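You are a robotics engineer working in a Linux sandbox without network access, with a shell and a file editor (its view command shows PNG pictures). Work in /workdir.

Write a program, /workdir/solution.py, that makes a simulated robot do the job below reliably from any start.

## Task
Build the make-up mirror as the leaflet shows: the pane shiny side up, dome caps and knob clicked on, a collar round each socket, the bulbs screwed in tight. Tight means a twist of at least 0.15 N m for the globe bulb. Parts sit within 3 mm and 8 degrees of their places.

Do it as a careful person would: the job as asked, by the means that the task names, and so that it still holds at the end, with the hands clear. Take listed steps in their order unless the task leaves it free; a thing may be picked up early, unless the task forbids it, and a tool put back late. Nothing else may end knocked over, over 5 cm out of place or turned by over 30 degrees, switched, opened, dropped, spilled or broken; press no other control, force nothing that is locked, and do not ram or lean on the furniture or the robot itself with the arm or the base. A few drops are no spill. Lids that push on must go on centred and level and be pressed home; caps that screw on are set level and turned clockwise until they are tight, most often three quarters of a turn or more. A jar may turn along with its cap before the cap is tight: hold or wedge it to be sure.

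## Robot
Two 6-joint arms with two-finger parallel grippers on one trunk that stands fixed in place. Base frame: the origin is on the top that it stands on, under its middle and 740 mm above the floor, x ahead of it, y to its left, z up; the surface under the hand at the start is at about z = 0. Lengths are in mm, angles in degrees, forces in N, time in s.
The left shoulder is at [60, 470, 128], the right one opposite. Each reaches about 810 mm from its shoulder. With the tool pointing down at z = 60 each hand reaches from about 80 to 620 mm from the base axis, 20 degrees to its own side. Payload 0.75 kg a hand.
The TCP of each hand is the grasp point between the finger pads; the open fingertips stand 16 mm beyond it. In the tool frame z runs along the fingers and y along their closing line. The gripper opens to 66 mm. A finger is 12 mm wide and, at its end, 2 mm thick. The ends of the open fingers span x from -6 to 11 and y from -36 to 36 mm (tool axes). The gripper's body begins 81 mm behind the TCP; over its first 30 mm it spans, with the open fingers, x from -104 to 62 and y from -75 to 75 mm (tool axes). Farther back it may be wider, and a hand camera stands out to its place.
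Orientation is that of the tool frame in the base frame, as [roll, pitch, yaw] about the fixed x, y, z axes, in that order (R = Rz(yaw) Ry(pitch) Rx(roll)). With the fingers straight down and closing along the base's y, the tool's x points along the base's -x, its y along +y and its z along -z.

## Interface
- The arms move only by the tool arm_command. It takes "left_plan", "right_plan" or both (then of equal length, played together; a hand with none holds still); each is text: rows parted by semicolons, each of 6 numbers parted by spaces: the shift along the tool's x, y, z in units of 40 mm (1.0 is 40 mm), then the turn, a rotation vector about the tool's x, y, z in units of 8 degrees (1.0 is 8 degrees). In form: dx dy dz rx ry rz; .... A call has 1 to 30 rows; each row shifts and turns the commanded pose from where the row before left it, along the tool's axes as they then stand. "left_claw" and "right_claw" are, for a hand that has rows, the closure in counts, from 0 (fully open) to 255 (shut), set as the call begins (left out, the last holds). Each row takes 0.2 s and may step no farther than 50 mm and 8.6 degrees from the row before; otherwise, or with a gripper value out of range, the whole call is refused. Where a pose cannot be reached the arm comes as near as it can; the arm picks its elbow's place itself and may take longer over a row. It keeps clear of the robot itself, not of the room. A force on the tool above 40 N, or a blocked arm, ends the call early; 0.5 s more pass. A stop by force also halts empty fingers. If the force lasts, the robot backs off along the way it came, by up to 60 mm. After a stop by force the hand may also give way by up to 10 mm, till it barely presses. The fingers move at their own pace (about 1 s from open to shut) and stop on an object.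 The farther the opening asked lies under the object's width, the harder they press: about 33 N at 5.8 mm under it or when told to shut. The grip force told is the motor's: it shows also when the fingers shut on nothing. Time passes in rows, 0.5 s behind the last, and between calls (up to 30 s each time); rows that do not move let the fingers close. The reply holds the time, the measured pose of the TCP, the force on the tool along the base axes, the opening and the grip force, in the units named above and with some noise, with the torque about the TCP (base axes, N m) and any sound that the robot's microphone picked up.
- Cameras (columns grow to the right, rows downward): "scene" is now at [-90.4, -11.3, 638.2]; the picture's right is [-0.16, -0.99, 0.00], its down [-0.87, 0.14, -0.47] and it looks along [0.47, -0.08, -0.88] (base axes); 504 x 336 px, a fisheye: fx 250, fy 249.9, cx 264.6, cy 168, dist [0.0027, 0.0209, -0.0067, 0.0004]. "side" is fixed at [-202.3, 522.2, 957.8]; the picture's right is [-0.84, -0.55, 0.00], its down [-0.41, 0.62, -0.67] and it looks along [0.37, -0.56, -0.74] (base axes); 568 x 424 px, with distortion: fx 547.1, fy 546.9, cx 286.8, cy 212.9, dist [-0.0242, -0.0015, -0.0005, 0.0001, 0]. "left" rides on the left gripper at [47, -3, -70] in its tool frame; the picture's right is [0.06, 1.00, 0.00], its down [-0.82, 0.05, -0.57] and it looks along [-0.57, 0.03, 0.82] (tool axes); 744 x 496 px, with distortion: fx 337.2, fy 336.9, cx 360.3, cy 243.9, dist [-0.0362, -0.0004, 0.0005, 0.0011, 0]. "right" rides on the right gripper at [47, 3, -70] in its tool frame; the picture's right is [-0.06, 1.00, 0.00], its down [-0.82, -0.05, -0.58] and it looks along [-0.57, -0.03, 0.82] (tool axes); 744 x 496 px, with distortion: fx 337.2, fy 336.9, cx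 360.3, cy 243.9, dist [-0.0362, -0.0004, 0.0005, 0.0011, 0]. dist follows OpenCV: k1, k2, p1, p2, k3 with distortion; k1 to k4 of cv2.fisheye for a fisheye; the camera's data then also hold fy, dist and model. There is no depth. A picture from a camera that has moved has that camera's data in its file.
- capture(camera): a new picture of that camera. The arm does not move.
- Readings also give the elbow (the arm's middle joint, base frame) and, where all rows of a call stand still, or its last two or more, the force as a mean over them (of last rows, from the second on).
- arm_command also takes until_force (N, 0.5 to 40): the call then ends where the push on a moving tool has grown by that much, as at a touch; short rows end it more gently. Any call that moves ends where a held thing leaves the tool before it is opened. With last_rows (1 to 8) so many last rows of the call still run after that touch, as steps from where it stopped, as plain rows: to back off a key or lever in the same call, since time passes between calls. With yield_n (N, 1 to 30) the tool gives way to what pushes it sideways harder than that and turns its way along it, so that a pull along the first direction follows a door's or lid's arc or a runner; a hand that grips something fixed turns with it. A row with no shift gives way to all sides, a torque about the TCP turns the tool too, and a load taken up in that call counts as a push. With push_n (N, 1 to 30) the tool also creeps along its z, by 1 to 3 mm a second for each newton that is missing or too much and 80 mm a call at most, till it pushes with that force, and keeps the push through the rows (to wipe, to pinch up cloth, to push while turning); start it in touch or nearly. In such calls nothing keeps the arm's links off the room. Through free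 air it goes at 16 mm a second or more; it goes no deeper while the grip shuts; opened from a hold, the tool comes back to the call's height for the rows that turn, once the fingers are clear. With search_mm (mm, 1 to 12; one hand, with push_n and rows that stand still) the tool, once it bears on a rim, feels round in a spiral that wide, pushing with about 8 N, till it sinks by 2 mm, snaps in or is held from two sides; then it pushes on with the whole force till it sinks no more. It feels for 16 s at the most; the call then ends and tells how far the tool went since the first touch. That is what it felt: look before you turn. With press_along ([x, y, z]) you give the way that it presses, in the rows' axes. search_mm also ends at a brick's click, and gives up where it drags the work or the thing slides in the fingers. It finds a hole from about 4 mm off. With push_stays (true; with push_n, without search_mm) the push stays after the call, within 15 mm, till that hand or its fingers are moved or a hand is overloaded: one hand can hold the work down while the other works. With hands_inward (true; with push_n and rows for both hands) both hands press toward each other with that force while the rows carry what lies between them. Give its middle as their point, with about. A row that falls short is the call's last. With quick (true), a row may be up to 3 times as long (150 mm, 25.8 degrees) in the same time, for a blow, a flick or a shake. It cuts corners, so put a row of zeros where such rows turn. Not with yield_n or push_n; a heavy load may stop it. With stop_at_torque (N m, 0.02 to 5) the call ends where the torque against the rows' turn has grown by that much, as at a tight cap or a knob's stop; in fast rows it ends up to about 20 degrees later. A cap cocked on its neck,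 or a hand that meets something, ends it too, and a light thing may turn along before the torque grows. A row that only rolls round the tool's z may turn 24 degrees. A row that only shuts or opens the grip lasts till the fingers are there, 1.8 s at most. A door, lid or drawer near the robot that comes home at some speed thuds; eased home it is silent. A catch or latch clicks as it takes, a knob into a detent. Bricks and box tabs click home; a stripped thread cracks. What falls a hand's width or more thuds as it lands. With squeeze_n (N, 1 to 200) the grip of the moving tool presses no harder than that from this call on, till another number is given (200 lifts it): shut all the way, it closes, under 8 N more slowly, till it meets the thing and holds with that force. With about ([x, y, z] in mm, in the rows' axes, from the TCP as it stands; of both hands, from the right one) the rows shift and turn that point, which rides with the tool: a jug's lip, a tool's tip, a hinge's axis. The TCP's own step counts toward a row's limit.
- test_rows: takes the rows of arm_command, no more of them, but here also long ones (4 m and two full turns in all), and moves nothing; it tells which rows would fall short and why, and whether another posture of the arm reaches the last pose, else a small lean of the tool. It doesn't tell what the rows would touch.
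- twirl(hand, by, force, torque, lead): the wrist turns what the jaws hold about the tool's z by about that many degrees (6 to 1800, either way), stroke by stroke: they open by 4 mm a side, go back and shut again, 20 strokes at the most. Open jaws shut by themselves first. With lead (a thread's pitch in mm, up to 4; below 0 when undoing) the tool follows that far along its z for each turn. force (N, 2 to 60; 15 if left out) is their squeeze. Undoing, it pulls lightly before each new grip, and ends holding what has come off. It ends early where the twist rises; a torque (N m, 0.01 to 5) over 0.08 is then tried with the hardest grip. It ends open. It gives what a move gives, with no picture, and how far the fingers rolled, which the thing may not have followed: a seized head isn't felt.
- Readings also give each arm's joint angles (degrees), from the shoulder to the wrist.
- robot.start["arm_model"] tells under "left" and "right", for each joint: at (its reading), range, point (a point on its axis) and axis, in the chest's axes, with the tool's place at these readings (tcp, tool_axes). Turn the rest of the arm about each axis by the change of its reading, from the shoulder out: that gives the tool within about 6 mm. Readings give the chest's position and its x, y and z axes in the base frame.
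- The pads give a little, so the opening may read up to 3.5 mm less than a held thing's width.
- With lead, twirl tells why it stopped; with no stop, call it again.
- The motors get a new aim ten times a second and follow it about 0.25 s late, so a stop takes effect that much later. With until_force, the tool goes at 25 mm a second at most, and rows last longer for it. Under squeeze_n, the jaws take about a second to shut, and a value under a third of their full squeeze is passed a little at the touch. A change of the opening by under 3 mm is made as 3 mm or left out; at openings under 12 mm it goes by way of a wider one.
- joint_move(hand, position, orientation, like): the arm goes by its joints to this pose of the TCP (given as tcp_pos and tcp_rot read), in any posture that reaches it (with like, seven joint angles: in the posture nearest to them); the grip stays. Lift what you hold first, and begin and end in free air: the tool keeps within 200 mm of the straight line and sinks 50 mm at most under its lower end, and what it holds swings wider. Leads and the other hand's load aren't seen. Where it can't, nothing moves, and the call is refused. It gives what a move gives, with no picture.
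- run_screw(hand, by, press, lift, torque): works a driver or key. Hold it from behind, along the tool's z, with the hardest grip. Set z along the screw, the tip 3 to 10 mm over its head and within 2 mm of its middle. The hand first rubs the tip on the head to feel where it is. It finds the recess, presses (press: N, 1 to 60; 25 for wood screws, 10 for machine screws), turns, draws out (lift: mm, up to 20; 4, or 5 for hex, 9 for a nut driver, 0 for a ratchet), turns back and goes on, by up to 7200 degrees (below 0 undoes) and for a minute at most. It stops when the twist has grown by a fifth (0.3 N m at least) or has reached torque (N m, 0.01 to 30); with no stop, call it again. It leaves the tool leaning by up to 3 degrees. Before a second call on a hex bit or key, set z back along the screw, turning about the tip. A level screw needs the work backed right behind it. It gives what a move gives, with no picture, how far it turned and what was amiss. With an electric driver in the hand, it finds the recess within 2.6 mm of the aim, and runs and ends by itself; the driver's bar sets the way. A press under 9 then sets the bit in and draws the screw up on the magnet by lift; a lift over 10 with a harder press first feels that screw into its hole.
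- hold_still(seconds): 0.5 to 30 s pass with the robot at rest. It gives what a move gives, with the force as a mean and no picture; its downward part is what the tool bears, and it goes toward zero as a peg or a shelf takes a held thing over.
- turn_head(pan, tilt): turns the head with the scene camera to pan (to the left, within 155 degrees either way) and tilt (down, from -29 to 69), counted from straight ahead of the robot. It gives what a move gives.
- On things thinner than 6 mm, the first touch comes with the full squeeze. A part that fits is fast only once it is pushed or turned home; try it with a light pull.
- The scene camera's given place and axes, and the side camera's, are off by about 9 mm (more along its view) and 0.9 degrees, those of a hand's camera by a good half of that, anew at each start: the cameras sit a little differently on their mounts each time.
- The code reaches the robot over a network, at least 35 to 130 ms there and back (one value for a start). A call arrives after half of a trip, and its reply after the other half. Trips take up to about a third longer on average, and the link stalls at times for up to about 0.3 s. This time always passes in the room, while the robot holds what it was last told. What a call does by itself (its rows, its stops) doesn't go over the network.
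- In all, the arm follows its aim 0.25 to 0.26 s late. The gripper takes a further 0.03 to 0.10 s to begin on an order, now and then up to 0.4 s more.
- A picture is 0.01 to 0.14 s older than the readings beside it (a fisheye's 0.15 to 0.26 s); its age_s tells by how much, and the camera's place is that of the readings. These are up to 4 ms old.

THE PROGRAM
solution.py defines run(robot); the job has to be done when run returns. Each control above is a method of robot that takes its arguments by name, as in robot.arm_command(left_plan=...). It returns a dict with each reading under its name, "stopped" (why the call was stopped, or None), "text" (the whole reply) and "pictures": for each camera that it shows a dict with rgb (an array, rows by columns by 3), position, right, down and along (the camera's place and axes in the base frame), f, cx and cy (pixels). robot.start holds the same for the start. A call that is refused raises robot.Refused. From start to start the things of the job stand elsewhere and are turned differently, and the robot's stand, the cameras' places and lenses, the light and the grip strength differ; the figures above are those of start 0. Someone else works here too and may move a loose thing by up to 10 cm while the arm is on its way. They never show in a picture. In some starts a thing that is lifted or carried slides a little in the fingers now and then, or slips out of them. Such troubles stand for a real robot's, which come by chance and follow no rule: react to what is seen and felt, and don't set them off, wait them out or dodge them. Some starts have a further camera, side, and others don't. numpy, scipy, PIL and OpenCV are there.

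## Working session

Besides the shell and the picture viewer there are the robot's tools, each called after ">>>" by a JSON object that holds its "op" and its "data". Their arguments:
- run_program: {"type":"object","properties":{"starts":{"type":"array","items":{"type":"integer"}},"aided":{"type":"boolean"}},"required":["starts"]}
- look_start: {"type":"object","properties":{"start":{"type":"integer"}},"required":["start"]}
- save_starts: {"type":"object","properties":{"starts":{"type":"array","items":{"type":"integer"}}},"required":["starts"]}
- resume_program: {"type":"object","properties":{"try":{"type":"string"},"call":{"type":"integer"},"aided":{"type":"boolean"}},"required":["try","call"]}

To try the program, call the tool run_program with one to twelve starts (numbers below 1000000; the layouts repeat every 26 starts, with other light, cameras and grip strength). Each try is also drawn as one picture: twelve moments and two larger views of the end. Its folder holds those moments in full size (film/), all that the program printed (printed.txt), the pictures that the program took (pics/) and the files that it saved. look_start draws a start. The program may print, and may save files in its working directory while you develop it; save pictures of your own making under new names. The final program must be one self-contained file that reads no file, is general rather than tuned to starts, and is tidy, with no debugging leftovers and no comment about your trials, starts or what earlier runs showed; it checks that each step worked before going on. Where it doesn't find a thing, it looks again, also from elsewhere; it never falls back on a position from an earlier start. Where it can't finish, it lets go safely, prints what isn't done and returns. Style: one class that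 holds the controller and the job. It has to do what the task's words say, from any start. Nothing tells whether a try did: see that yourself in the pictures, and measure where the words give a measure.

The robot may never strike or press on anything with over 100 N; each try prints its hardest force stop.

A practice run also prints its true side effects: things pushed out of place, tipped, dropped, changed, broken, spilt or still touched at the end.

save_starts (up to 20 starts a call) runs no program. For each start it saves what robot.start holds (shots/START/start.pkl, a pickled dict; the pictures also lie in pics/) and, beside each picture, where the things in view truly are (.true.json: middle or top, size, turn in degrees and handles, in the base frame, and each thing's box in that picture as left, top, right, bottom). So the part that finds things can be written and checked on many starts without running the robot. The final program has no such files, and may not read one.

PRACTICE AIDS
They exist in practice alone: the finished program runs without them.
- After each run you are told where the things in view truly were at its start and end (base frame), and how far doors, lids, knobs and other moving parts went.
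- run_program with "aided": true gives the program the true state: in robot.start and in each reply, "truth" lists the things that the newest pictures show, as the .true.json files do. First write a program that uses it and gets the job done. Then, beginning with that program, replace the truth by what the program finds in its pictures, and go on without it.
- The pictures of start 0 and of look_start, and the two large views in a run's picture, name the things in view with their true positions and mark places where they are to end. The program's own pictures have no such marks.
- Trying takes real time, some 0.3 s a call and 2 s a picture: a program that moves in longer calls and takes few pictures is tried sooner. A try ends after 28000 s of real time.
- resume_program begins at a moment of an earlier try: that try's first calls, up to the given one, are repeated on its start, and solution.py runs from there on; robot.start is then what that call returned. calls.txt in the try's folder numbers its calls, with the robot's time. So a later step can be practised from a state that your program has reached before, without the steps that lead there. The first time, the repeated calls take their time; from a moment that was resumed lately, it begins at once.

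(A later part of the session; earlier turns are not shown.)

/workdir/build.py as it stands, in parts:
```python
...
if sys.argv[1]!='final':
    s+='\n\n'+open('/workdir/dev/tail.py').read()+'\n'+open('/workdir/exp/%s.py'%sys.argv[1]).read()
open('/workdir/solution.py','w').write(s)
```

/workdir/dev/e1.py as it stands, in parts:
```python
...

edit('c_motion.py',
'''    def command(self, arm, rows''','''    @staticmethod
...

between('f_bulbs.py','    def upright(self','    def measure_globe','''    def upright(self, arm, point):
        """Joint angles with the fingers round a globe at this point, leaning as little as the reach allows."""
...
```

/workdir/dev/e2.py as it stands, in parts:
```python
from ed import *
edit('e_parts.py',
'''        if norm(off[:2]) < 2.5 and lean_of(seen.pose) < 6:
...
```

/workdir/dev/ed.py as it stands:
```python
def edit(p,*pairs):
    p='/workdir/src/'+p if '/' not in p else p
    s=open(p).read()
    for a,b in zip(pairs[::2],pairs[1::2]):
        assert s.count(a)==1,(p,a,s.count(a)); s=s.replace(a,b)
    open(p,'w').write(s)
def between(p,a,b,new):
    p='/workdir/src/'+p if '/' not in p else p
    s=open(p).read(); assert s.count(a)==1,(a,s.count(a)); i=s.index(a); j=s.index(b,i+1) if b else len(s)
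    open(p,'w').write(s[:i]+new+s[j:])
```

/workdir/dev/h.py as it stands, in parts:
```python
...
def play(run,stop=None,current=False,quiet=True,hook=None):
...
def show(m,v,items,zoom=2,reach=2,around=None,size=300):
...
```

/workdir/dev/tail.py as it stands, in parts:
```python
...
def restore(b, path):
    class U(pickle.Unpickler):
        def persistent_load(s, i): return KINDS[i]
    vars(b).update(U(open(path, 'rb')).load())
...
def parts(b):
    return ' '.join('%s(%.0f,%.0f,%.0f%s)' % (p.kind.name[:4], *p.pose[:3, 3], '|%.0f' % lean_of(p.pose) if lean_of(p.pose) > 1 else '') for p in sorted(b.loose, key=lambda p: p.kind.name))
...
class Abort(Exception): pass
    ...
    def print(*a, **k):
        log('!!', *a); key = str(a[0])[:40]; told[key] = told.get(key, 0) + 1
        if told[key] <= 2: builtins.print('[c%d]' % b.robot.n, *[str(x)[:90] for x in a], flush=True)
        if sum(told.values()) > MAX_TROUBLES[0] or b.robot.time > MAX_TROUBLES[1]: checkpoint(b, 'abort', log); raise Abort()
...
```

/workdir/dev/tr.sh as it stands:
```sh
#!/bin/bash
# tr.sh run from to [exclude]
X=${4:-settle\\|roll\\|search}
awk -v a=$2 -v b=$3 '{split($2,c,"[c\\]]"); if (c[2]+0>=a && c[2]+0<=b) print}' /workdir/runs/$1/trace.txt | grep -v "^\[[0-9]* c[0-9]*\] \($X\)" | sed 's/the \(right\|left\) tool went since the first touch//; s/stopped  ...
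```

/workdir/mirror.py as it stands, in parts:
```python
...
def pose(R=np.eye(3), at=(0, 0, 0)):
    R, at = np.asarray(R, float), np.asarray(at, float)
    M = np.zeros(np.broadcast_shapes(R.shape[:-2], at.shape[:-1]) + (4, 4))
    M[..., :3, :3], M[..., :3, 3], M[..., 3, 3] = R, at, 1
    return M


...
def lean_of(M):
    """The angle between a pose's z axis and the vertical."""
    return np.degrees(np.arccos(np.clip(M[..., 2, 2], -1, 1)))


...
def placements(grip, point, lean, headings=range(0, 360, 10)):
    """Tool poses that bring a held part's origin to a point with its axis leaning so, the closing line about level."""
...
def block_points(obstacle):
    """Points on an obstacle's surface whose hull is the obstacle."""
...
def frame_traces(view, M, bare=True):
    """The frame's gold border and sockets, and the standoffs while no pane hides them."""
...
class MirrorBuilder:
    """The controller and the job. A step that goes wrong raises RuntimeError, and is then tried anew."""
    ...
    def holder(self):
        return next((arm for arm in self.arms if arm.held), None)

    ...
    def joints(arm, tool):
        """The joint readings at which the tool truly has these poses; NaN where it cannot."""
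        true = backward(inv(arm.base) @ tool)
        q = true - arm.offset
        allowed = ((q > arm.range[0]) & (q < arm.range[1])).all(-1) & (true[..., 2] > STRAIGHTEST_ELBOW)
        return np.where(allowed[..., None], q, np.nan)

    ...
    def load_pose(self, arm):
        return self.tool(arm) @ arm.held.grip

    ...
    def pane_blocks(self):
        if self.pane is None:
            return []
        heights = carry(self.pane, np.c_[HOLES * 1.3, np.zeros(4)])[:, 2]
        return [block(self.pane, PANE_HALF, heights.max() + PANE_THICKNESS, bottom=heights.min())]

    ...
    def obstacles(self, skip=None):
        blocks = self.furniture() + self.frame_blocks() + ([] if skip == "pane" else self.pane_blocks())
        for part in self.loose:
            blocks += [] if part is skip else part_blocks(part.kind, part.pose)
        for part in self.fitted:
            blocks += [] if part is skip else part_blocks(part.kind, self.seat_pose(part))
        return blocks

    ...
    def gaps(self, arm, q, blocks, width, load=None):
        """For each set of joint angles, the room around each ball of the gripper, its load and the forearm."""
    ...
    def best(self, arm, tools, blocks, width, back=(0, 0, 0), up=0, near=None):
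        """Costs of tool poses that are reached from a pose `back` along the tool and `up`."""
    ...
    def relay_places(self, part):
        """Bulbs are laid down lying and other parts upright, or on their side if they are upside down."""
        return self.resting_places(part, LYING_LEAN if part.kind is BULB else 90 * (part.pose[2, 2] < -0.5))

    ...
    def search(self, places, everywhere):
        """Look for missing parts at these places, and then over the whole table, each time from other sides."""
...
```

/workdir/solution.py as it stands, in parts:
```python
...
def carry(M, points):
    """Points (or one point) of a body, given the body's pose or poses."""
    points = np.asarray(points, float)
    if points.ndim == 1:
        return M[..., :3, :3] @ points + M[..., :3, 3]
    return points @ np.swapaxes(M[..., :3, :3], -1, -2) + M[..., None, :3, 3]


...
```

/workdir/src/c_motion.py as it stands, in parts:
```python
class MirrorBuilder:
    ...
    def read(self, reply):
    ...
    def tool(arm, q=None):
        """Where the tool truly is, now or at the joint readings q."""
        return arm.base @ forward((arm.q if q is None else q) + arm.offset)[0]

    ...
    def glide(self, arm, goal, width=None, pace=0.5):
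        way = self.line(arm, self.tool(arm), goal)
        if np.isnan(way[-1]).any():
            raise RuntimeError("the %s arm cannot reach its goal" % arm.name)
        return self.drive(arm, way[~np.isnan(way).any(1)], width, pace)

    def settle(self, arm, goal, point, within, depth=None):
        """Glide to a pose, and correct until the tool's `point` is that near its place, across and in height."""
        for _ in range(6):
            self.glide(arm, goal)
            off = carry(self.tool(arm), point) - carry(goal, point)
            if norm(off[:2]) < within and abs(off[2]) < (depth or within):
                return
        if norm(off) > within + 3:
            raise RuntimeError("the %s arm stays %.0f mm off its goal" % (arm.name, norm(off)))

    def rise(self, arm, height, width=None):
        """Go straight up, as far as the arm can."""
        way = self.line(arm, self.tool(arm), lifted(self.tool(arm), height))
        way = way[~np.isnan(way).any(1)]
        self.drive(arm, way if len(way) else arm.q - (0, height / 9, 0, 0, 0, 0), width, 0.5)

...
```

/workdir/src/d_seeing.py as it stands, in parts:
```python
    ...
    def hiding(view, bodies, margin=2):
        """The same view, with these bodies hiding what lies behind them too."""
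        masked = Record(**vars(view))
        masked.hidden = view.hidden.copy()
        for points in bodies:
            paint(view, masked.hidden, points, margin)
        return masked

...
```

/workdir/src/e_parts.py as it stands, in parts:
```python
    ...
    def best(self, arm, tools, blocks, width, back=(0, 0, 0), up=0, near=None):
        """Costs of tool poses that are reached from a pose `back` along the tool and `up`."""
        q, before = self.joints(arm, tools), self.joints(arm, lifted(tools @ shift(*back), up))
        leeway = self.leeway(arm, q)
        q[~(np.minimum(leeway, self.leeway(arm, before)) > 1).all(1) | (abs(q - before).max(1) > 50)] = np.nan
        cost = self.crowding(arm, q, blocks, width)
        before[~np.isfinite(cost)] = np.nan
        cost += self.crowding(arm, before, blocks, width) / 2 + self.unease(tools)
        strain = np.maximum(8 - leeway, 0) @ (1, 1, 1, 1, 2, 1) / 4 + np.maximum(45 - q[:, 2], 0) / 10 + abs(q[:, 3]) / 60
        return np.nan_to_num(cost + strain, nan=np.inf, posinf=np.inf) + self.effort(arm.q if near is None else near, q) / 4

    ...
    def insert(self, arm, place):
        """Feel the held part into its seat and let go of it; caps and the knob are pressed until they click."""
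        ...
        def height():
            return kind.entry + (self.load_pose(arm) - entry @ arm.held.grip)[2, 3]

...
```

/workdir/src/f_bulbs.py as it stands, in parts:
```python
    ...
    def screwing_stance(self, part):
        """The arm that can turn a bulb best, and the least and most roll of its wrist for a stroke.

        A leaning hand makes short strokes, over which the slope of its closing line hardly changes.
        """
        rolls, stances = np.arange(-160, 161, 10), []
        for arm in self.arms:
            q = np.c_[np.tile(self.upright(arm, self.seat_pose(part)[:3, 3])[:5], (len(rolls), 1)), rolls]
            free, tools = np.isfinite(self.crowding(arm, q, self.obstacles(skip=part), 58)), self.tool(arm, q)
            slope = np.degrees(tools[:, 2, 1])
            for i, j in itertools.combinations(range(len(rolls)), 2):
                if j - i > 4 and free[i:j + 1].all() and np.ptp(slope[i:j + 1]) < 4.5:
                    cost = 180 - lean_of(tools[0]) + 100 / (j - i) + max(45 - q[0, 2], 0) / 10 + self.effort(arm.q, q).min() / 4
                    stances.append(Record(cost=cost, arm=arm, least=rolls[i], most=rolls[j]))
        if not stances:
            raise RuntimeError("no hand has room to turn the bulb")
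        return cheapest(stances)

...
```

```bash
cd /workdir/dev; cat > /tmp/e.py <<'E'
import sys; sys.path.insert(0,'/workdir/dev')
from ed import *
between('c_motion.py','    def settle(','    def rise(','''    def settle(self, arm, goal, point, within, depth=None):
        """Glide to a pose, and correct until the tool's `point` is that near its place, across and in height.

        Where the joints stick and jump, the demand is eased from try to try.
        """
        for ease in 1, 1, 1, 1, 1, 1.3, 1.6, 2, 2, 2.5, 3, 3:
            self.glide(arm, goal)
            off = carry(self.tool(arm), point) - carry(goal, point)
            if norm(off[:2]) < ease * within and abs(off[2]) < ease * (depth or within):
                return
        raise RuntimeError("the %s arm stays %.0f mm off its goal" % (arm.name, norm(off)))

''')
edit('e_parts.py','np.maximum(45 - q[:, 2], 0) / 10','np.maximum(55 - q[:, 2], 0) / 9')
edit('f_bulbs.py','max(45 - q[0, 2], 0) / 10','max(55 - q[0, 2], 0) / 9')
E
python /tmp/e.py; cd ..; python build.py full; python -c "import ast;ast.parse(open('solution.py').read())"
```

```text
(no output)
```

>>> {"op": "run_program", "data": {"starts": [38,39,40,41]}}

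```text
start 38: the program ran to its end; ended at 1350 s after 704 calls; force stops 0; side effects: none; picture: runs/018_start38/film.png
truly, at the start (base frame, mm): mirror frame middle [337.0, 148.0, 31.0], turned -91.0 degrees; mirror pane middle [462.0, 492.0, 33.0], turned -93.0 degrees; socket collar middle [215.0, -182.0, 8.0], turned 159.0 degrees; socket collar middle [686.0, -235.0, 8.0], turned 117.0 degrees; socket collar middle [315.0, -168.0, 8.0], turned 105.0 degrees; socket collar middle [370.0, -350.0, 8.0], turned 3.0 degrees; socket collar middle [128.0, 33.0, 8.0], turned -120.0 degrees; socket collar middle [310.0, -110.0, 8.0], turned -101.0 degrees; dome cap middle [327.0, 466.0, 8.0], turned 37.0 degrees; dome cap middle [265.0, 477.0, 8.0], turned -94.0 degrees; dome cap middle [220.0, 539.0, 8.0], turned -11.0 degrees; dome cap middle [486.0, 359.0, 8.0], turned -60.0 degrees; dimmer knob middle [335.0, 398.0, 9.0], turned -31.0 degrees; globe bulb middle [393.0, -96.0, 48.0], turned -90.0 degrees; globe bulb middle [83.0, -268.0, 18.0], turned -167.0 degrees; globe bulb middle [266.0, -356.0, 18.0], turned 12.0 degrees
truly, at the end (base frame, mm): mirror frame middle [336.0, 149.0, 31.0], turned -91.0 degrees; mirror pane middle [354.0, 149.0, 51.0], turned -91.0 degrees; socket collar middle [413.0, 18.0, 40.0], turned -62.0 degrees; socket collar middle [259.0, 281.0, 40.0], turned 178.0 degrees; socket collar middle [334.0, 19.0, 40.0], turned 175.0 degrees; socket collar middle [338.0, 279.0, 40.0], turned 118.0 degrees; socket collar middle [419.0, 277.0, 40.0], turned -115.0 degrees; socket collar middle [254.0, 21.0, 40.0], turned -88.0 degrees; dome cap middle [284.0, 216.0, 61.0], turned -15.0 degrees; dome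 cap middle [282.0, 84.0, 61.0], turned -156.0 degrees; dome cap middle [424.0, 81.0, 61.0], turned -159.0 degrees; dome cap middle [426.0, 213.0, 61.0], turned -81.0 degrees; dimmer knob middle [238.0, 151.0, 44.0], turned -80.0 degrees; globe bulb middle [413.0, 17.0, 74.0], turned -142.0 degrees; globe bulb middle [339.0, 279.0, 74.0], turned -51.0 degrees; globe bulb middle [419.0, 277.0, 74.0], turned -58.0 degrees
[c226] the collar does not enter its seat
[c229] the frame is not where it was
[c656] the bulb is no longer where it was
[c704] The mirror is built.

start 39: the program ran to its end; ended at 335 s after 186 calls; force stops 0; side effects: none; picture: runs/018_start39/film.png
truly, at the start (base frame, mm): mirror frame middle [302.0, 98.0, 31.0], turned 83.0 degrees; mirror pane middle [336.0, 396.0, 33.0], turned -90.0 degrees; socket collar middle [70.0, -257.0, 8.0], turned -156.0 degrees; socket collar middle [107.0, -125.0, 8.0], turned -130.0 degrees; socket collar middle [260.0, -436.0, 8.0], turned -133.0 degrees; socket collar middle [74.0, -337.0, 8.0], turned 21.0 degrees; socket collar middle [276.0, -165.0, 8.0], turned 22.0 degrees; socket collar middle [117.0, -195.0, 8.0], turned -102.0 degrees; dome cap middle [194.0, 402.0, 8.0], turned -57.0 degrees; dome cap middle [123.0, 266.0, 8.0], turned -79.0 degrees; dome cap middle [73.0, 112.0, 8.0], turned -133.0 degrees; dome cap middle [223.0, 524.0, 8.0], turned 120.0 degrees; dimmer knob middle [22.0, 340.0, 9.0], turned -4.0 degrees; globe bulb middle [591.0, -227.0, 18.0], turned 20.0 degrees; globe bulb middle [193.0, -168.0, 18.0], turned 105.0 degrees; globe bulb middle [563.0, -371.0, 18.0], turned -47.0 degrees
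truly, at the end (base frame, mm): mirror frame middle [302.0, 98.0, 31.0], turned 83.0 degrees; mirror pane middle [284.0, 101.0, 51.0], turned -97.0 degrees; socket collar middle [70.0, -257.0, 8.0], turned -156.0 degrees; socket collar middle [107.0, -125.0, 8.0], turned -130.0 degrees; socket collar middle [260.0, -436.0, 8.0], turned -133.0 degrees; socket collar middle [74.0, -337.0, 8.0], turned 21.0 degrees; socket collar middle [276.0, -165.0, 8.0], turned 22.0 degrees; socket collar middle [117.0, -195.0, 8.0], turned -102.0 degrees; dome cap middle [205.0, 44.0, 61.0], turned -77.0 degrees; dome cap middle [223.0, 175.0, 61.0], turned -83.0 degrees; dome cap middle [346.0, 26.0, 61.0], turned -34.0 degrees; dome cap middle [363.0, 157.0, 61.0], turned 90.0 degrees; dimmer knob middle [22.0, 340.0, 9.0], turned -4.0 degrees; globe bulb middle [591.0, -227.0, 18.0], turned 20.0 degrees; globe bulb middle [193.0, -168.0, 18.0], turned 105.0 degrees; globe bulb middle [563.0, -371.0, 18.0], turned -47.0 degrees
[c103] the pane is not down on its standoffs
[c184] no way is found to take a knob and fit it
[c185] no way is found to take a knob and fit it

start 40: the program ran to its end; ended at 381 s after 211 calls; force stops 0; side effects: vm collar3 is still touched; picture: runs/018_start40/film.png
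truly, at the start (base frame, mm): mirror frame middle [375.0, 165.0, 31.0], turned 99.0 degrees; mirror pane middle [507.0, 475.0, 33.0], turned -82.0 degrees; socket collar middle [315.0, -112.0, 8.0], turned 137.0 degrees; socket collar middle [551.0, -113.0, 8.0], turned 166.0 degrees; socket collar middle [162.0, -256.0, 8.0], turned -99.0 degrees; socket collar middle [149.0, -179.0, 8.0], turned -122.0 degrees; socket collar middle [177.0, -22.0, 8.0], turned 163.0 degrees; dome cap middle [319.0, 665.0, 8.0], turned -173.0 degrees; dome cap middle [117.0, 252.0, 8.0], turned -29.0 degrees; dome cap middle [108.0, 95.0, 8.0], turned 158.0 degrees; dome cap middle [297.0, 430.0, 8.0], turned 155.0 degrees; dimmer knob middle [303.0, 577.0, 9.0], turned 173.0 degrees; globe bulb middle [606.0, -251.0, 18.0], turned -89.0 degrees; globe bulb middle [230.0, -140.0, 18.0], turned -76.0 degrees; globe bulb middle [310.0, -255.0, 18.0], turned -79.0 degrees; globe bulb middle [467.0, -96.0, 48.0], turned -90.0 degrees
truly, at the end (base frame, mm): mirror frame middle [375.0, 165.0, 31.0], turned 99.0 degrees; mirror pane middle [357.0, 163.0, 51.0], turned -81.0 degrees; socket collar middle [315.0, -112.0, 8.0], turned 137.0 degrees; socket collar middle [551.0, -113.0, 8.0], turned 166.0 degrees; socket collar middle [162.0, -256.0, 8.0], turned -99.0 degrees; socket collar middle [317.0, 18.0, 203.0], turned 136.0 degrees; socket collar middle [149.0, -179.0, 8.0], turned -122.0 degrees; socket collar middle [177.0, -22.0, 8.0], turned 163.0 degrees; dome cap middle [417.0, 239.0, 61.0], turned 116.0 degrees; dome cap middle [298.0, 86.0, 61.0], turned 22.0 degrees; dome cap middle [438.0, 108.0, 61.0], turned -94.0 degrees; dome cap middle [277.0, 216.0, 61.0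], turned 114.0 degrees; dimmer knob middle [472.0, 181.0, 44.0], turned 153.0 degrees; globe bulb middle [606.0, -251.0, 18.0], turned -89.0 degrees; globe bulb middle [230.0, -140.0, 18.0], turned -76.0 degrees; globe bulb middle [310.0, -255.0, 18.0], turned -79.0 degrees
[c205] the collar does not enter its seat
[c208] the right arm cannot reach its goal
[c209] no place is found to lay the collar down
[c210] no place is found to lay the collar down

start 41: the program ran to its end; ended at 1520 s after 807 calls; force stops 0; side effects: none; picture: runs/018_start41/film.png
truly, at the start (base frame, mm): mirror frame middle [292.0, 30.0, 31.0], turned 178.0 degrees; mirror pane middle [431.0, 407.0, 33.0], turned -67.0 degrees; socket collar middle [290.0, -316.0, 8.0], turned -72.0 degrees; socket collar middle [652.0, -247.0, 8.0], turned -86.0 degrees; socket collar middle [147.0, -327.0, 8.0], turned -170.0 degrees; socket collar middle [242.0, -180.0, 8.0], turned 169.0 degrees; socket collar middle [323.0, -169.0, 8.0], turned 111.0 degrees; socket collar middle [558.0, -324.0, 8.0], turned 119.0 degrees; dome cap middle [144.0, 358.0, 8.0], turned -100.0 degrees; dome cap middle [457.0, 225.0, 8.0], turned -50.0 degrees; dome cap middle [153.0, 277.0, 8.0], turned 2.0 degrees; dome cap middle [313.0, 236.0, 8.0], turned -167.0 degrees; dimmer knob middle [75.0, 149.0, 9.0], turned -95.0 degrees; globe bulb middle [138.0, -173.0, 18.0], turned 23.0 degrees; globe bulb middle [393.0, -270.0, 48.0], turned -90.0 degrees; globe bulb middle [288.0, -469.0, 18.0], turned -52.0 degrees
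truly, at the end (base frame, mm): mirror frame middle [290.0, 33.0, 31.0], turned 177.0 degrees; mirror pane middle [289.0, 16.0, 51.0], turned 177.0 degrees; socket collar middle [424.0, 106.0, 40.0], turned 46.0 degrees; socket collar middle [165.0, 119.0, 40.0], turned 5.0 degrees; socket collar middle [160.0, 40.0, 40.0], turned 108.0 degrees; socket collar middle [156.0, -40.0, 40.0], turned 90.0 degrees; socket collar middle [420.0, 26.0, 40.0], turned 122.0 degrees; socket collar middle [415.0, -54.0, 40.0], turned -124.0 degrees; dome cap middle [351.0, -60.0, 61.0], turned 60.0 degrees; dome cap middle [359.0, 82.0, 61.0], turned -71.0 degrees; dome cap middle [219.0, -52.0, 61.0], turned 111.0 degrees; dome cap middle [227.0, 89.0, 61.0], turned 173.0 degrees; dimmer knob middle [295.0, 131.0, 44.0], turned -46.0 degrees; globe bulb middle [424.0, 106.0, 74.0], turned -119.0 degrees; globe bulb middle [415.0, -54.0, 74.0], turned -93.0 degrees; globe bulb middle [160.0, 40.0, 74.0], turned -8.0 degrees
[c236] the collar does not enter its seat
[c668] the bulb does not enter its seat
[c807] The mirror is built.
```

View /workdir/runs/018_start38/film.png

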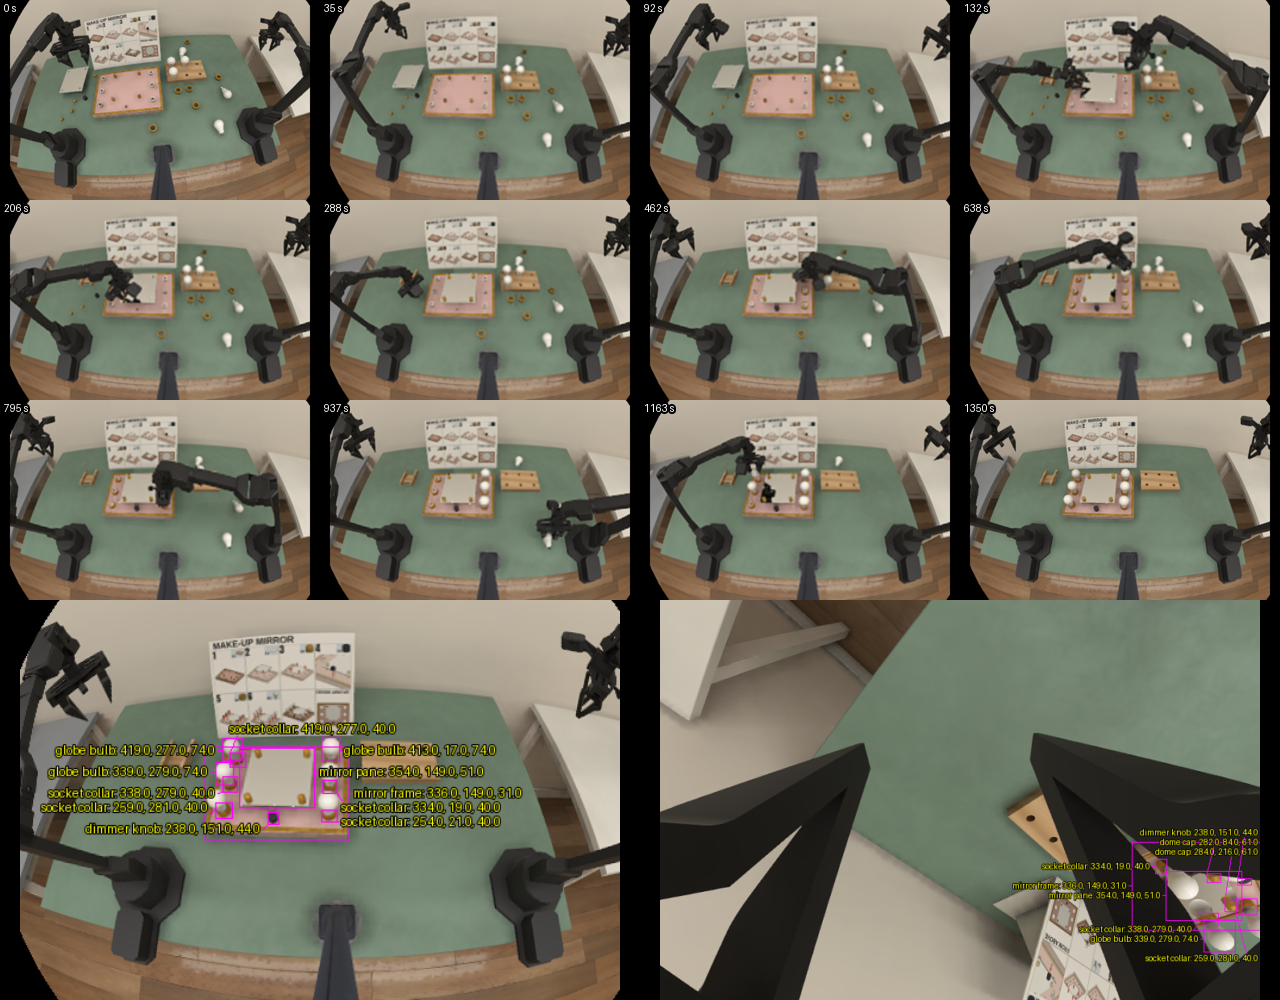

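```bash
cd /workdir; W=170 dev/tr.sh 018_start38 214 245; echo; W=170 dev/tr.sh 018_start40 192 211; echo; W=170 dev/tr.sh 018_start41 222 250
```

```text
[c214] track n 73 share 0.81 z 63.7 lean 0.2
[c214] measure_grip [ 5.32 -0.07 17.88] [-0.14 -0. -0.99]
[c214] measure_frame [351.69 141.56 0.39] -90.80
[c225] press 3 [-0.43 1.17 49.53] F [4.51 8.28 7.61] w 34.7 
[c226] press 4 {'search_mm': 4} [ 1.08 2.93 48.98] F [-0.38 -1.22 8.33] w 34.7 : [1.5, 1.8, -0.4]
[c226] !! the collar does not enter its seat
[c229] track n 80 share 0.90 z 72.8 lean 1.2
[c229] measure_grip [ 5.56 -0.02 17.33] [-0.17 -0.01 -0.99]
[c229] !! the frame is not where it was
[c233] find_frame_again [342.05 142.3 0. ] -90.8
[c235] track n 81 share 0.91 z 70.6 lean 0.3
[c235] measure_grip [ 5.51 -0.05 17.32] [-0.17 -0. -0.99]
[c235] measure_frame [341.92 142.61 0.24] -90.81
[c244] press 3 [-0.13 -0.08 31.74] F [1.63 2.53 4.82] w 34.7 

[c196] pick True w 34.9
[c198] track n 78 share 0.88 z 71.8 lean 0.8
[c198] measure_grip [ 4.09 -0.04 17.42] [-0.14 0. -0.99]
[c198] measure_frame [371.37 169.42 0.72] 99.09
[c203] press 3 [ 0.55 -0.08 50.41] F [3.03 5.57 7.22] w 34.9 
[c204] press 4 {'search_mm': 4} [-0.7 -0.65 42.21] F [-1.89 -1.78 8.21] w 34.1 : [-1.3, -0.6, -8.5]
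[c205] press 4 [-0.7 -0.65 42.11] F [-4.24 -2.29 8.38] w 34.1 
[c205] !! the collar does not enter its seat
[c208] track n 84 share 0.90 z 76.5 lean 21.0
[c208] measure_grip [ 2.2 0.02 14.67] [ 0.23 -0.01 -0.97]
[c208] measure_frame [371.94 170.15 0.79] 99.12
[c208] !! the right arm cannot reach its goal
[c209] !! no place is found to lay the collar down
[c210] !! no place is found to lay the collar down
[c211] !! no place is found to lay the collar down
[c211] !! no place is found to lay the collar down
[c211] !! no place is found to lay the collar down
[c211] !! no place is found to lay the collar down
[c211] !! no place is found to lay the collar down
[c211] !! no place is found to lay the collar down
[c211] !! no place is found to lay the collar down
[c211] !! no place is found to lay the collar down
[c211] !! no place is found to lay the collar down
[c211] !! no place is found to lay the collar down
[c211] !! no place is found to lay the collar down
[c211] checkpoint abort

[c224] pick True w 34.6
[c226] track n 75 share 0.85 z 73.6 lean 0.5
[c226] measure_grip [ 2.09 -0.15 17.23] [ 0.01 -0. -1. ]
[c226] measure_frame [287.92 31.94 0.2 ] 178.98
[c234] press 3 [ 1.32 1.56 49.19] F [3.18 3.77 6.94] w 34.6 
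[c235] press 4 {'search_mm': 4} [-0.42 -0.15 42.06] F [-2. -2.84 8.92] w 34.6 : [-1.7, -1.2, -7.2] 5 (right hand): it sank and bears again, or is held from two sides; the
[c236] press 4 [-0.41 -0.02 41.65] F [1.68 2.04 8.11] w 34.6 
[c236] !! the collar does not enter its seat
[c239] track n 85 share 0.89 z 72.9 lean 24.6
[c239] measure_grip [-0.14 -0.17 15.26] [ 0.43 -0.01 -0.9 ]
[c239] measure_frame [287.84 32.26 -0.38] 178.98
[c241] track n 81 share 0.84 z 65.7 lean 0.1
[c241] measure_grip [ 0.12 -0.07 14.82] [ 0.42 -0.02 -0.91]
[c241] measure_frame [288.08 32.18 -0.18] 178.97
[c245] press 3 [-0.08 0.97 48.71] F [2.57 4.66 7.01] w 34.6 
[c246] press 4 {'search_mm': 4} [-2.07 1.24 34.63] F [-0.04 0. 7.74] w 34.6 : [-2.1, 0.5, -14.4] 5 (right hand): it sank and bears again, or is held from two sides; the c
[c249] measure_frame [288.07 32.06 -0.13] 179.01
[c249] inspect collar 0 done True
[c249] insert DONE seat 0
[c249] plan collar right at [ 241. -178. -0.] lean 0 tilt 16 cost 3.0 
```

```bash
cd /workdir; grep measure_frame runs/018_start38/trace.txt | awk '{printf "%s %s %s %s %s| ", $2,$4,$5,$6,$7}' | sed 's/\[//g; s/\]//g' | cut -c1-1500; echo; for r in 38 39 40 41; do grep "press \(3\|4\)" runs/018_start$r/trace.txt | sed 's/the \(right\|left\) tool went since the first touch//; s/stopped in row//; s/  */ /g; s/^\[[0-9]* /[/; s/{.search_mm.: 4}/S/' | cut -c1-95 | awk '{printf "%s\n",$0}' | head -0; done; W=120 dev/tr.sh 018_start38 214 225 search
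```

```text
c65 342.08 142.26 0.12 -90.88| c70 342.03 142.26 0.08 -90.84| c72 342.27 142.31 -0.07 -90.82| c75 342.34 142.36 0.06 -90.87| c85 342.8 142.99 -0.62 -90.98| c93 343.41 142.08 0.25 -90.93| c114 343.11 141.56 0.28 -90.94| c130 343.4 141.55 0.13 -90.84| c150 343.43 141.68 0.5 | c174 342.73 140.67 0.23 -90.89| c191 341.32 141.93 0.05 -90.76| c204 341.32 142.11 0.09 -90.80| c212 350.57 141.58 0.5 | c214 351.69 141.56 0.39 -90.80| c235 341.92 142.61 0.24 -90.81| c247 341.78 142.4 0.19 -90.82| c256 340.72 143.31 0.17 -90.81| c268 340.69 143.24 0.3 | c277 343.07 141.19 0.03 -90.79| c284 343.01 141.21 -0.18 -90.87| c307 341.62 143.38 0.43 -90.86| c315 340.57 143.43 0.44 -91.06| c338 342.92 142.3 -0.04 -90.91| c348 343.01 142.08 -0. | c357 343.04 143.53 0.44 -90.93| c364 342.18 141.45 1.09 -90.77| c366 342.3 141.26 1.1 | c400 343.69 142.39 0.4 | c410 341.84 142.04 0.35 -90.83| c420 340.19 143.77 0.14 -90.90| c422 340.25 143.6 0.32 -90.80| c447 341.71 142.93 0.07 -90.83| c456 341.97 142.1 0.17 -90.90| c471 342.37 141.39 0.48 -90.88| c473 342.1 141.53 0.77 -90.93| c503 342.54 143.15 -0.02 -91.46| c528 341.07 141.1 0.34 -91.39| c539 340.68 142.68 0.23 -91.51| c541 340.36 142.47 0.29 -91.54| c569 340.32 143.81 0.3 | c599 340.59 141.81 0.29 -91.50| c607 341.74 142.55 0.87 -91.46| c609 341.81 142.67 -0.17 -91.41| c640 340.69 144.17 -0.01 -91.58| c666 339.83 141.96 0.14 -91.58| c675 340.36 142.47 0. | c677 340.29 142.45 0. | c702 340.31 143.52 0.31 -91.56| 

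[c214] track n 73 share 0.81 z 63.7 lean 0.2
[c214] measure_grip [ 5.32 -0.07 17.88] [-0.14 -0. -0.99]
[c214] measure_frame [351.69 141.56 0.39] -90.80
[c223] settle [-0.54 0.83 0.18]
[c225] press 3 [-0.43 1.17 49.53] F [4.51 8.28 7.61] w 34.7 
```

```bash
cd /workdir/dev; cat > s3.py <<'E'
from h import *
import sys
run,n=sys.argv[1],int(sys.argv[2])
out=[]
def hook(m,box):
    f=m.MirrorBuilder.fit_frame
    def g(s,view,start,spread,reaches,bodies=()):
        r=f(s,view,start,spread,reaches,bodies)
        if box.R.n==n:
            v=s.hiding(view,list(bodies)+[m.block_points(o) for o in s.pane_blocks()])
            tr=lambda v,M:m.frame_traces(v,M,not s.pane_fitted)
            print(r.count,r.visible,r.share,r.pose[:3,3],start[:3,3],file=sys.__stdout__)
            out.append(np.hstack([show(m,v,[(tr,start)],1),show(m,v,[(tr,r.pose)],1)]))
        return r
    m.MirrorBuilder.fit_frame=g
b=play(run,n+1,hook=hook,current=len(sys.argv)>3); cv2.imwrite('/workdir/tmp/a.png',out[0])
E
python s3.py 018_start38 212
```

```text
52 81 0.6419753086419753 [350.57 141.58   0.5 ] [341.32 142.11   0.  ]
```

View /workdir/tmp/a.png

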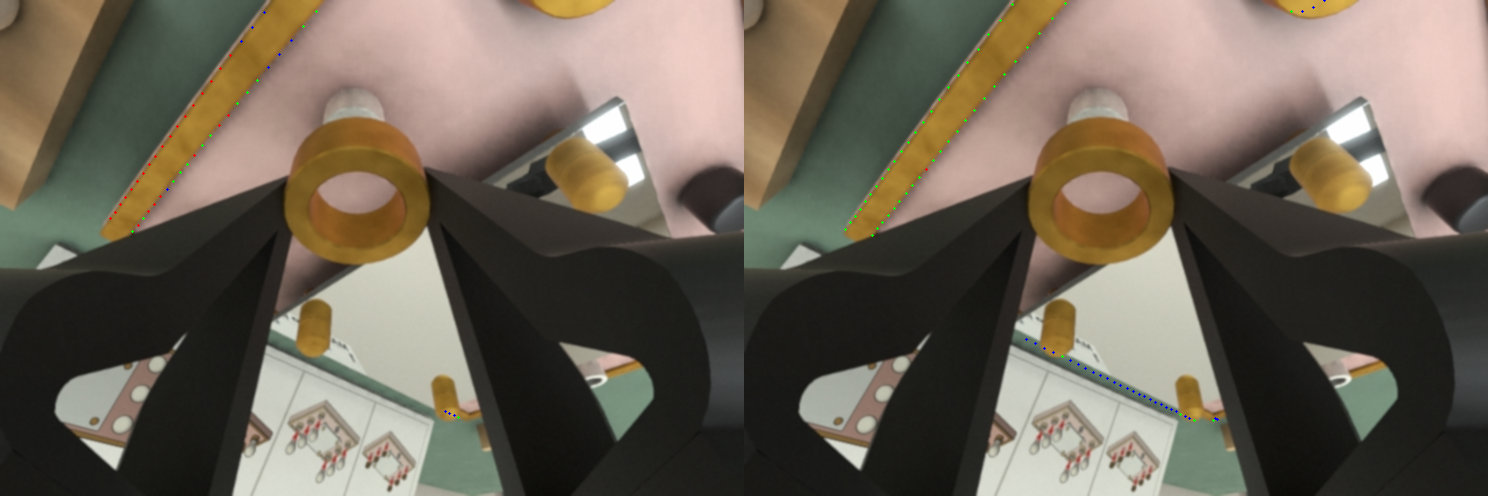

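```bash
cd /workdir; cat > dev/ins.py <<'E'
import re,sys,glob
for f in sorted(glob.glob('/workdir/runs/%s_*/trace.txt'%sys.argv[1])):
    out={}; kind=None
    for l in open(f):
        m=re.search(r'\] plan (\w+)',l)
        if m: kind=m.group(1)
        m=re.search(r'\] press (3|4) +(\{.search_mm.: \d\})? *\[([^\]]*)\]',l)
        if m and kind:
            v=[float(x) for x in m.group(3).split()]
            out.setdefault(kind,[]).append((' (%.1f,%.1f)'%(v[0],v[1]) if m.group(1)=='3' else 'S' if m.group(2) else 'p')+'%.0f'%v[2])
        elif '!!' in l and kind: out.setdefault(kind,[]).append('!')
    for k,v in out.items(): print(f.split('/')[-2][-4:],k,''.join(v)[:260])
E
python dev/ins.py 018; W=170 dev/tr.sh 018_start39 84 112;  W=170 dev/tr.sh 018_start41 655 680; W=170 dev/tr.sh 018_start38 650 664
```

```text
rt38 dome  (-0.2,0.3)62S54 (0.2,0.5)61S53 (-0.5,0.4)56 (-0.3,0.9)58
rt38 knob  (0.4,-0.1)45S35
rt38 collar  (0.7,-0.4)50S32 (-0.4,1.2)50S49!! (-0.1,-0.1)32 (0.2,-0.5)44p31 (-0.3,0.1)49S31 (0.2,-0.5)44p32 (0.3,0.6)40p32
rt38 bulb  (-0.1,-0.8)100 (-0.5,0.2)100 (-0.5,0.0)100 (-0.5,0.1)107S100 (0.1,0.5)107S101! (1.3,2.3)103!
rt39 dome  (-0.1,-0.9)63S55 (-0.4,-0.6)61S54 (-1.2,-0.4)55 (-1.1,-1.4)60S53!!!!!!!!!!!!!!
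rt40 dome  (-0.5,1.0)58 (-0.3,0.1)62S54 (-0.9,0.4)58 (2.5,0.4)62S54
rt40 knob  (0.3,0.5)36
rt40 collar  (0.6,-0.1)50S42p42!!!!!!!!!!!!!!!
rt41 dome  (1.1,0.3)55 (0.3,0.0)63S55 (0.3,-0.8)54 (1.5,-1.5)54
rt41 knob  (1.4,-0.2)36
rt41 collar  (1.3,1.6)49S42p42! (-0.1,1.0)49S35 (0.3,0.1)37 (1.7,2.1)41p30 (-0.1,0.5)40p32 (0.8,1.6)50S33 (1.9,1.8)48S31
rt41 bulb  (0.5,1.5)106S99 (1.9,3.4)100 (-0.2,0.3)107S101 (0.1,1.9)99 (0.6,0.7)107S107! (-0.5,0.5)107S100 (-2.0,1.6)100!
[c90] measure_frame [303.22 104.29 0.24] 82.26
[c90] measure_pane grip change [-3.62 -2.28 -1.55 -0.04 0.06 -0.14] far holes [ 0.24 0.38 63.65 0.14 -0.34 64.43] F None
[c93] measure_frame [303.2 104.22 0.18] 82.26
[c93] measure_pane grip change [-3.28 -2.9 -1.04 -0.06 0.11 -0.44] far holes [ 0.58 1.09 53.85 0.54 0.77 52.68] F None
[c103] measure_frame [303.52 106.45 -0.54] 82.19
[c103] !! the pane is not down on its standoffs
[c105] measure_frame [303.97 106.05 -0.43] 82.24
[c105] inspect_pane DONE
[c105] checkpoint step2
[c105] plan dome cap left at [122. 274. -0.] lean 0 tilt 8 cost 1.6 
[c657] pick True w 43.0
[c659] track n 84 share 0.80 z 127.6 lean 0.4
[c659] measure_grip [ 3.13 -0.04 5.79] [-0.66 0.24 -0.71]
[c659] measure_frame [286.25 33.44 -0.04] 178.23
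[c667] press 3 [ 0.64 0.72 107.25] F [0.63 0.09 7.01] w 43.0 
[c668] press 4 {'search_mm': 4} [ 10.17 -7.13 106.96] F [-0.09 1.81 8.06] w 43.0 : [9.6, -8.2, -0.3]
[c668] !! the bulb does not enter its seat
[c671] track n 81 share 0.81 z 129.6 lean 2.5
[c671] measure_grip [ 2.66 -0.08 5.76] [-0.62 0.24 -0.74]
[c671] measure_frame [286.56 33.97 -0.78] 178.17
[c679] press 3 [ -0.46 0.45 107.16] F [-1.07 -3.64 7.22] w 43.0 
[c680] press 4 {'search_mm': 4} [-1.6 1.21 99.85] F [-2.12 -5.63 8.04] w 43.0 : [-1.1, 1.0, -7.4] 5 (right hand): it sank and bears again, or is held from two sides; the 
[c650] track n 69 share 0.81 z 62.2 lean 76.4
[c650] measure_grip [ 2.89 -0.25 7.91] [-0.95 -0.31 0.01]
[c653] press 1.5 [ -87.72 -117.03 23.71] F [0.13 0.98 5.18] w 43.2 
[c656] !! the bulb is no longer where it was
[c657] plan bulb left at [ 171. -101. 24.] lean 71 tilt 27 cost 7.4 
[c664] pick True w 43.2
```

```bash
cd /workdir/dev; cat > ck.py <<'E'
import sys,types,pickle,time; sys.path[:0]=['/workdir/tmp','/workdir']
m=types.ModuleType('m'); exec(compile(open('/workdir/mirror.py').read()+'\n'+open('/workdir/dev/tail.py').read(),'mirror.py','exec'),vars(m))
globals().update({k:v for k,v in vars(m).items() if not k.startswith('__')})
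def get(path):
    b=object.__new__(m.MirrorBuilder); m.restore(b,'/workdir/runs/'+path+'.ck'); b.left,b.right=b.arms; return b
tilt=lambda T:180-lean_of(T)
E
cat > s4.py <<'E'
from ck import *
b=get('018_start40/abort'); arm=b.holder(); print(arm.name,arm.q,arm.held.grip,parts(b),b.frame[:3,3],b.rack[:3,3])
part=Record(kind=arm.held.kind,pose=b.load_pose(arm)); pl=b.relay_places(part); print([(p.arm.name[0],*p.pose[:2,3]) for p in pl])
for p in pl[:4]:
    tools=placements(arm.held.grip,p.pose[:3,3],0); q=b.joints(arm,tools); print(tilt(tools[0]),(~np.isnan(q).any(1)).sum(), b.best(arm,tools,b.obstacles(skip=part),46,up=40).min())
    ok=~np.isnan(q).any(1)
    if ok.any(): print(b.gaps(arm,q[ok],b.obstacles(),46).min(1).max(), b.gaps(arm,q[ok],b.obstacles(),46).argmin(1))
E
python s4.py
```

```text
right [ 61.32  42.85  28.63   2.51 102.53 -56.44] [[-0.74 -0.63  0.23  2.2 ]
 [-0.65  0.76 -0.01  0.02]
 [-0.17 -0.15 -0.97 14.67]
 [ 0.    0.    0.    1.  ]] bulb(223,-120,22|70) bulb(464,-91,66) bulb(303,-234,24|69) bulb(462,-240,66) bulb(170,-336,23|72) bulb(601,-231,23|96) coll(159,-254,-0) coll(145,-177,-0) coll(311,-108,-0) coll(174,-21,0) [371.94 170.15   0.  ] [ 424.39 -166.06    0.  ]
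[('l', np.float64(110.0), np.float64(20.0)), ('l', np.float64(90.0), np.float64(-40.0)), ('l', np.float64(130.0), np.float64(80.0)), ('l', np.float64(190.0), np.float64(60.0)), ('l', np.float64(90.0), np.float64(120.0)), ('l', np.float64(90.0), np.float64(-100.0)), ('l', np.float64(170.0), np.float64(120.0)), ('r', np.float64(110.0), np.float64(20.0)), ('r', np.float64(90.0), np.float64(-40.0)), ('r', np.float64(130.0), np.float64(80.0)), ('r', np.float64(190.0), np.float64(60.0)), ('r', np.float64(90.0), np.float64(120.0)), ('r', np.float64(90.0), np.float64(-100.0)), ('r', np.float64(170.0), np.float64(120.0))]
13.024536693733893 0 inf
13.024536693733893 0 inf
13.024536693733893 0 inf
13.024536693733893 17 inf
-1.56402038817198 [0 0 0 0 0 0 0 0 0 0 0 0 0 0 0 0 0]
```

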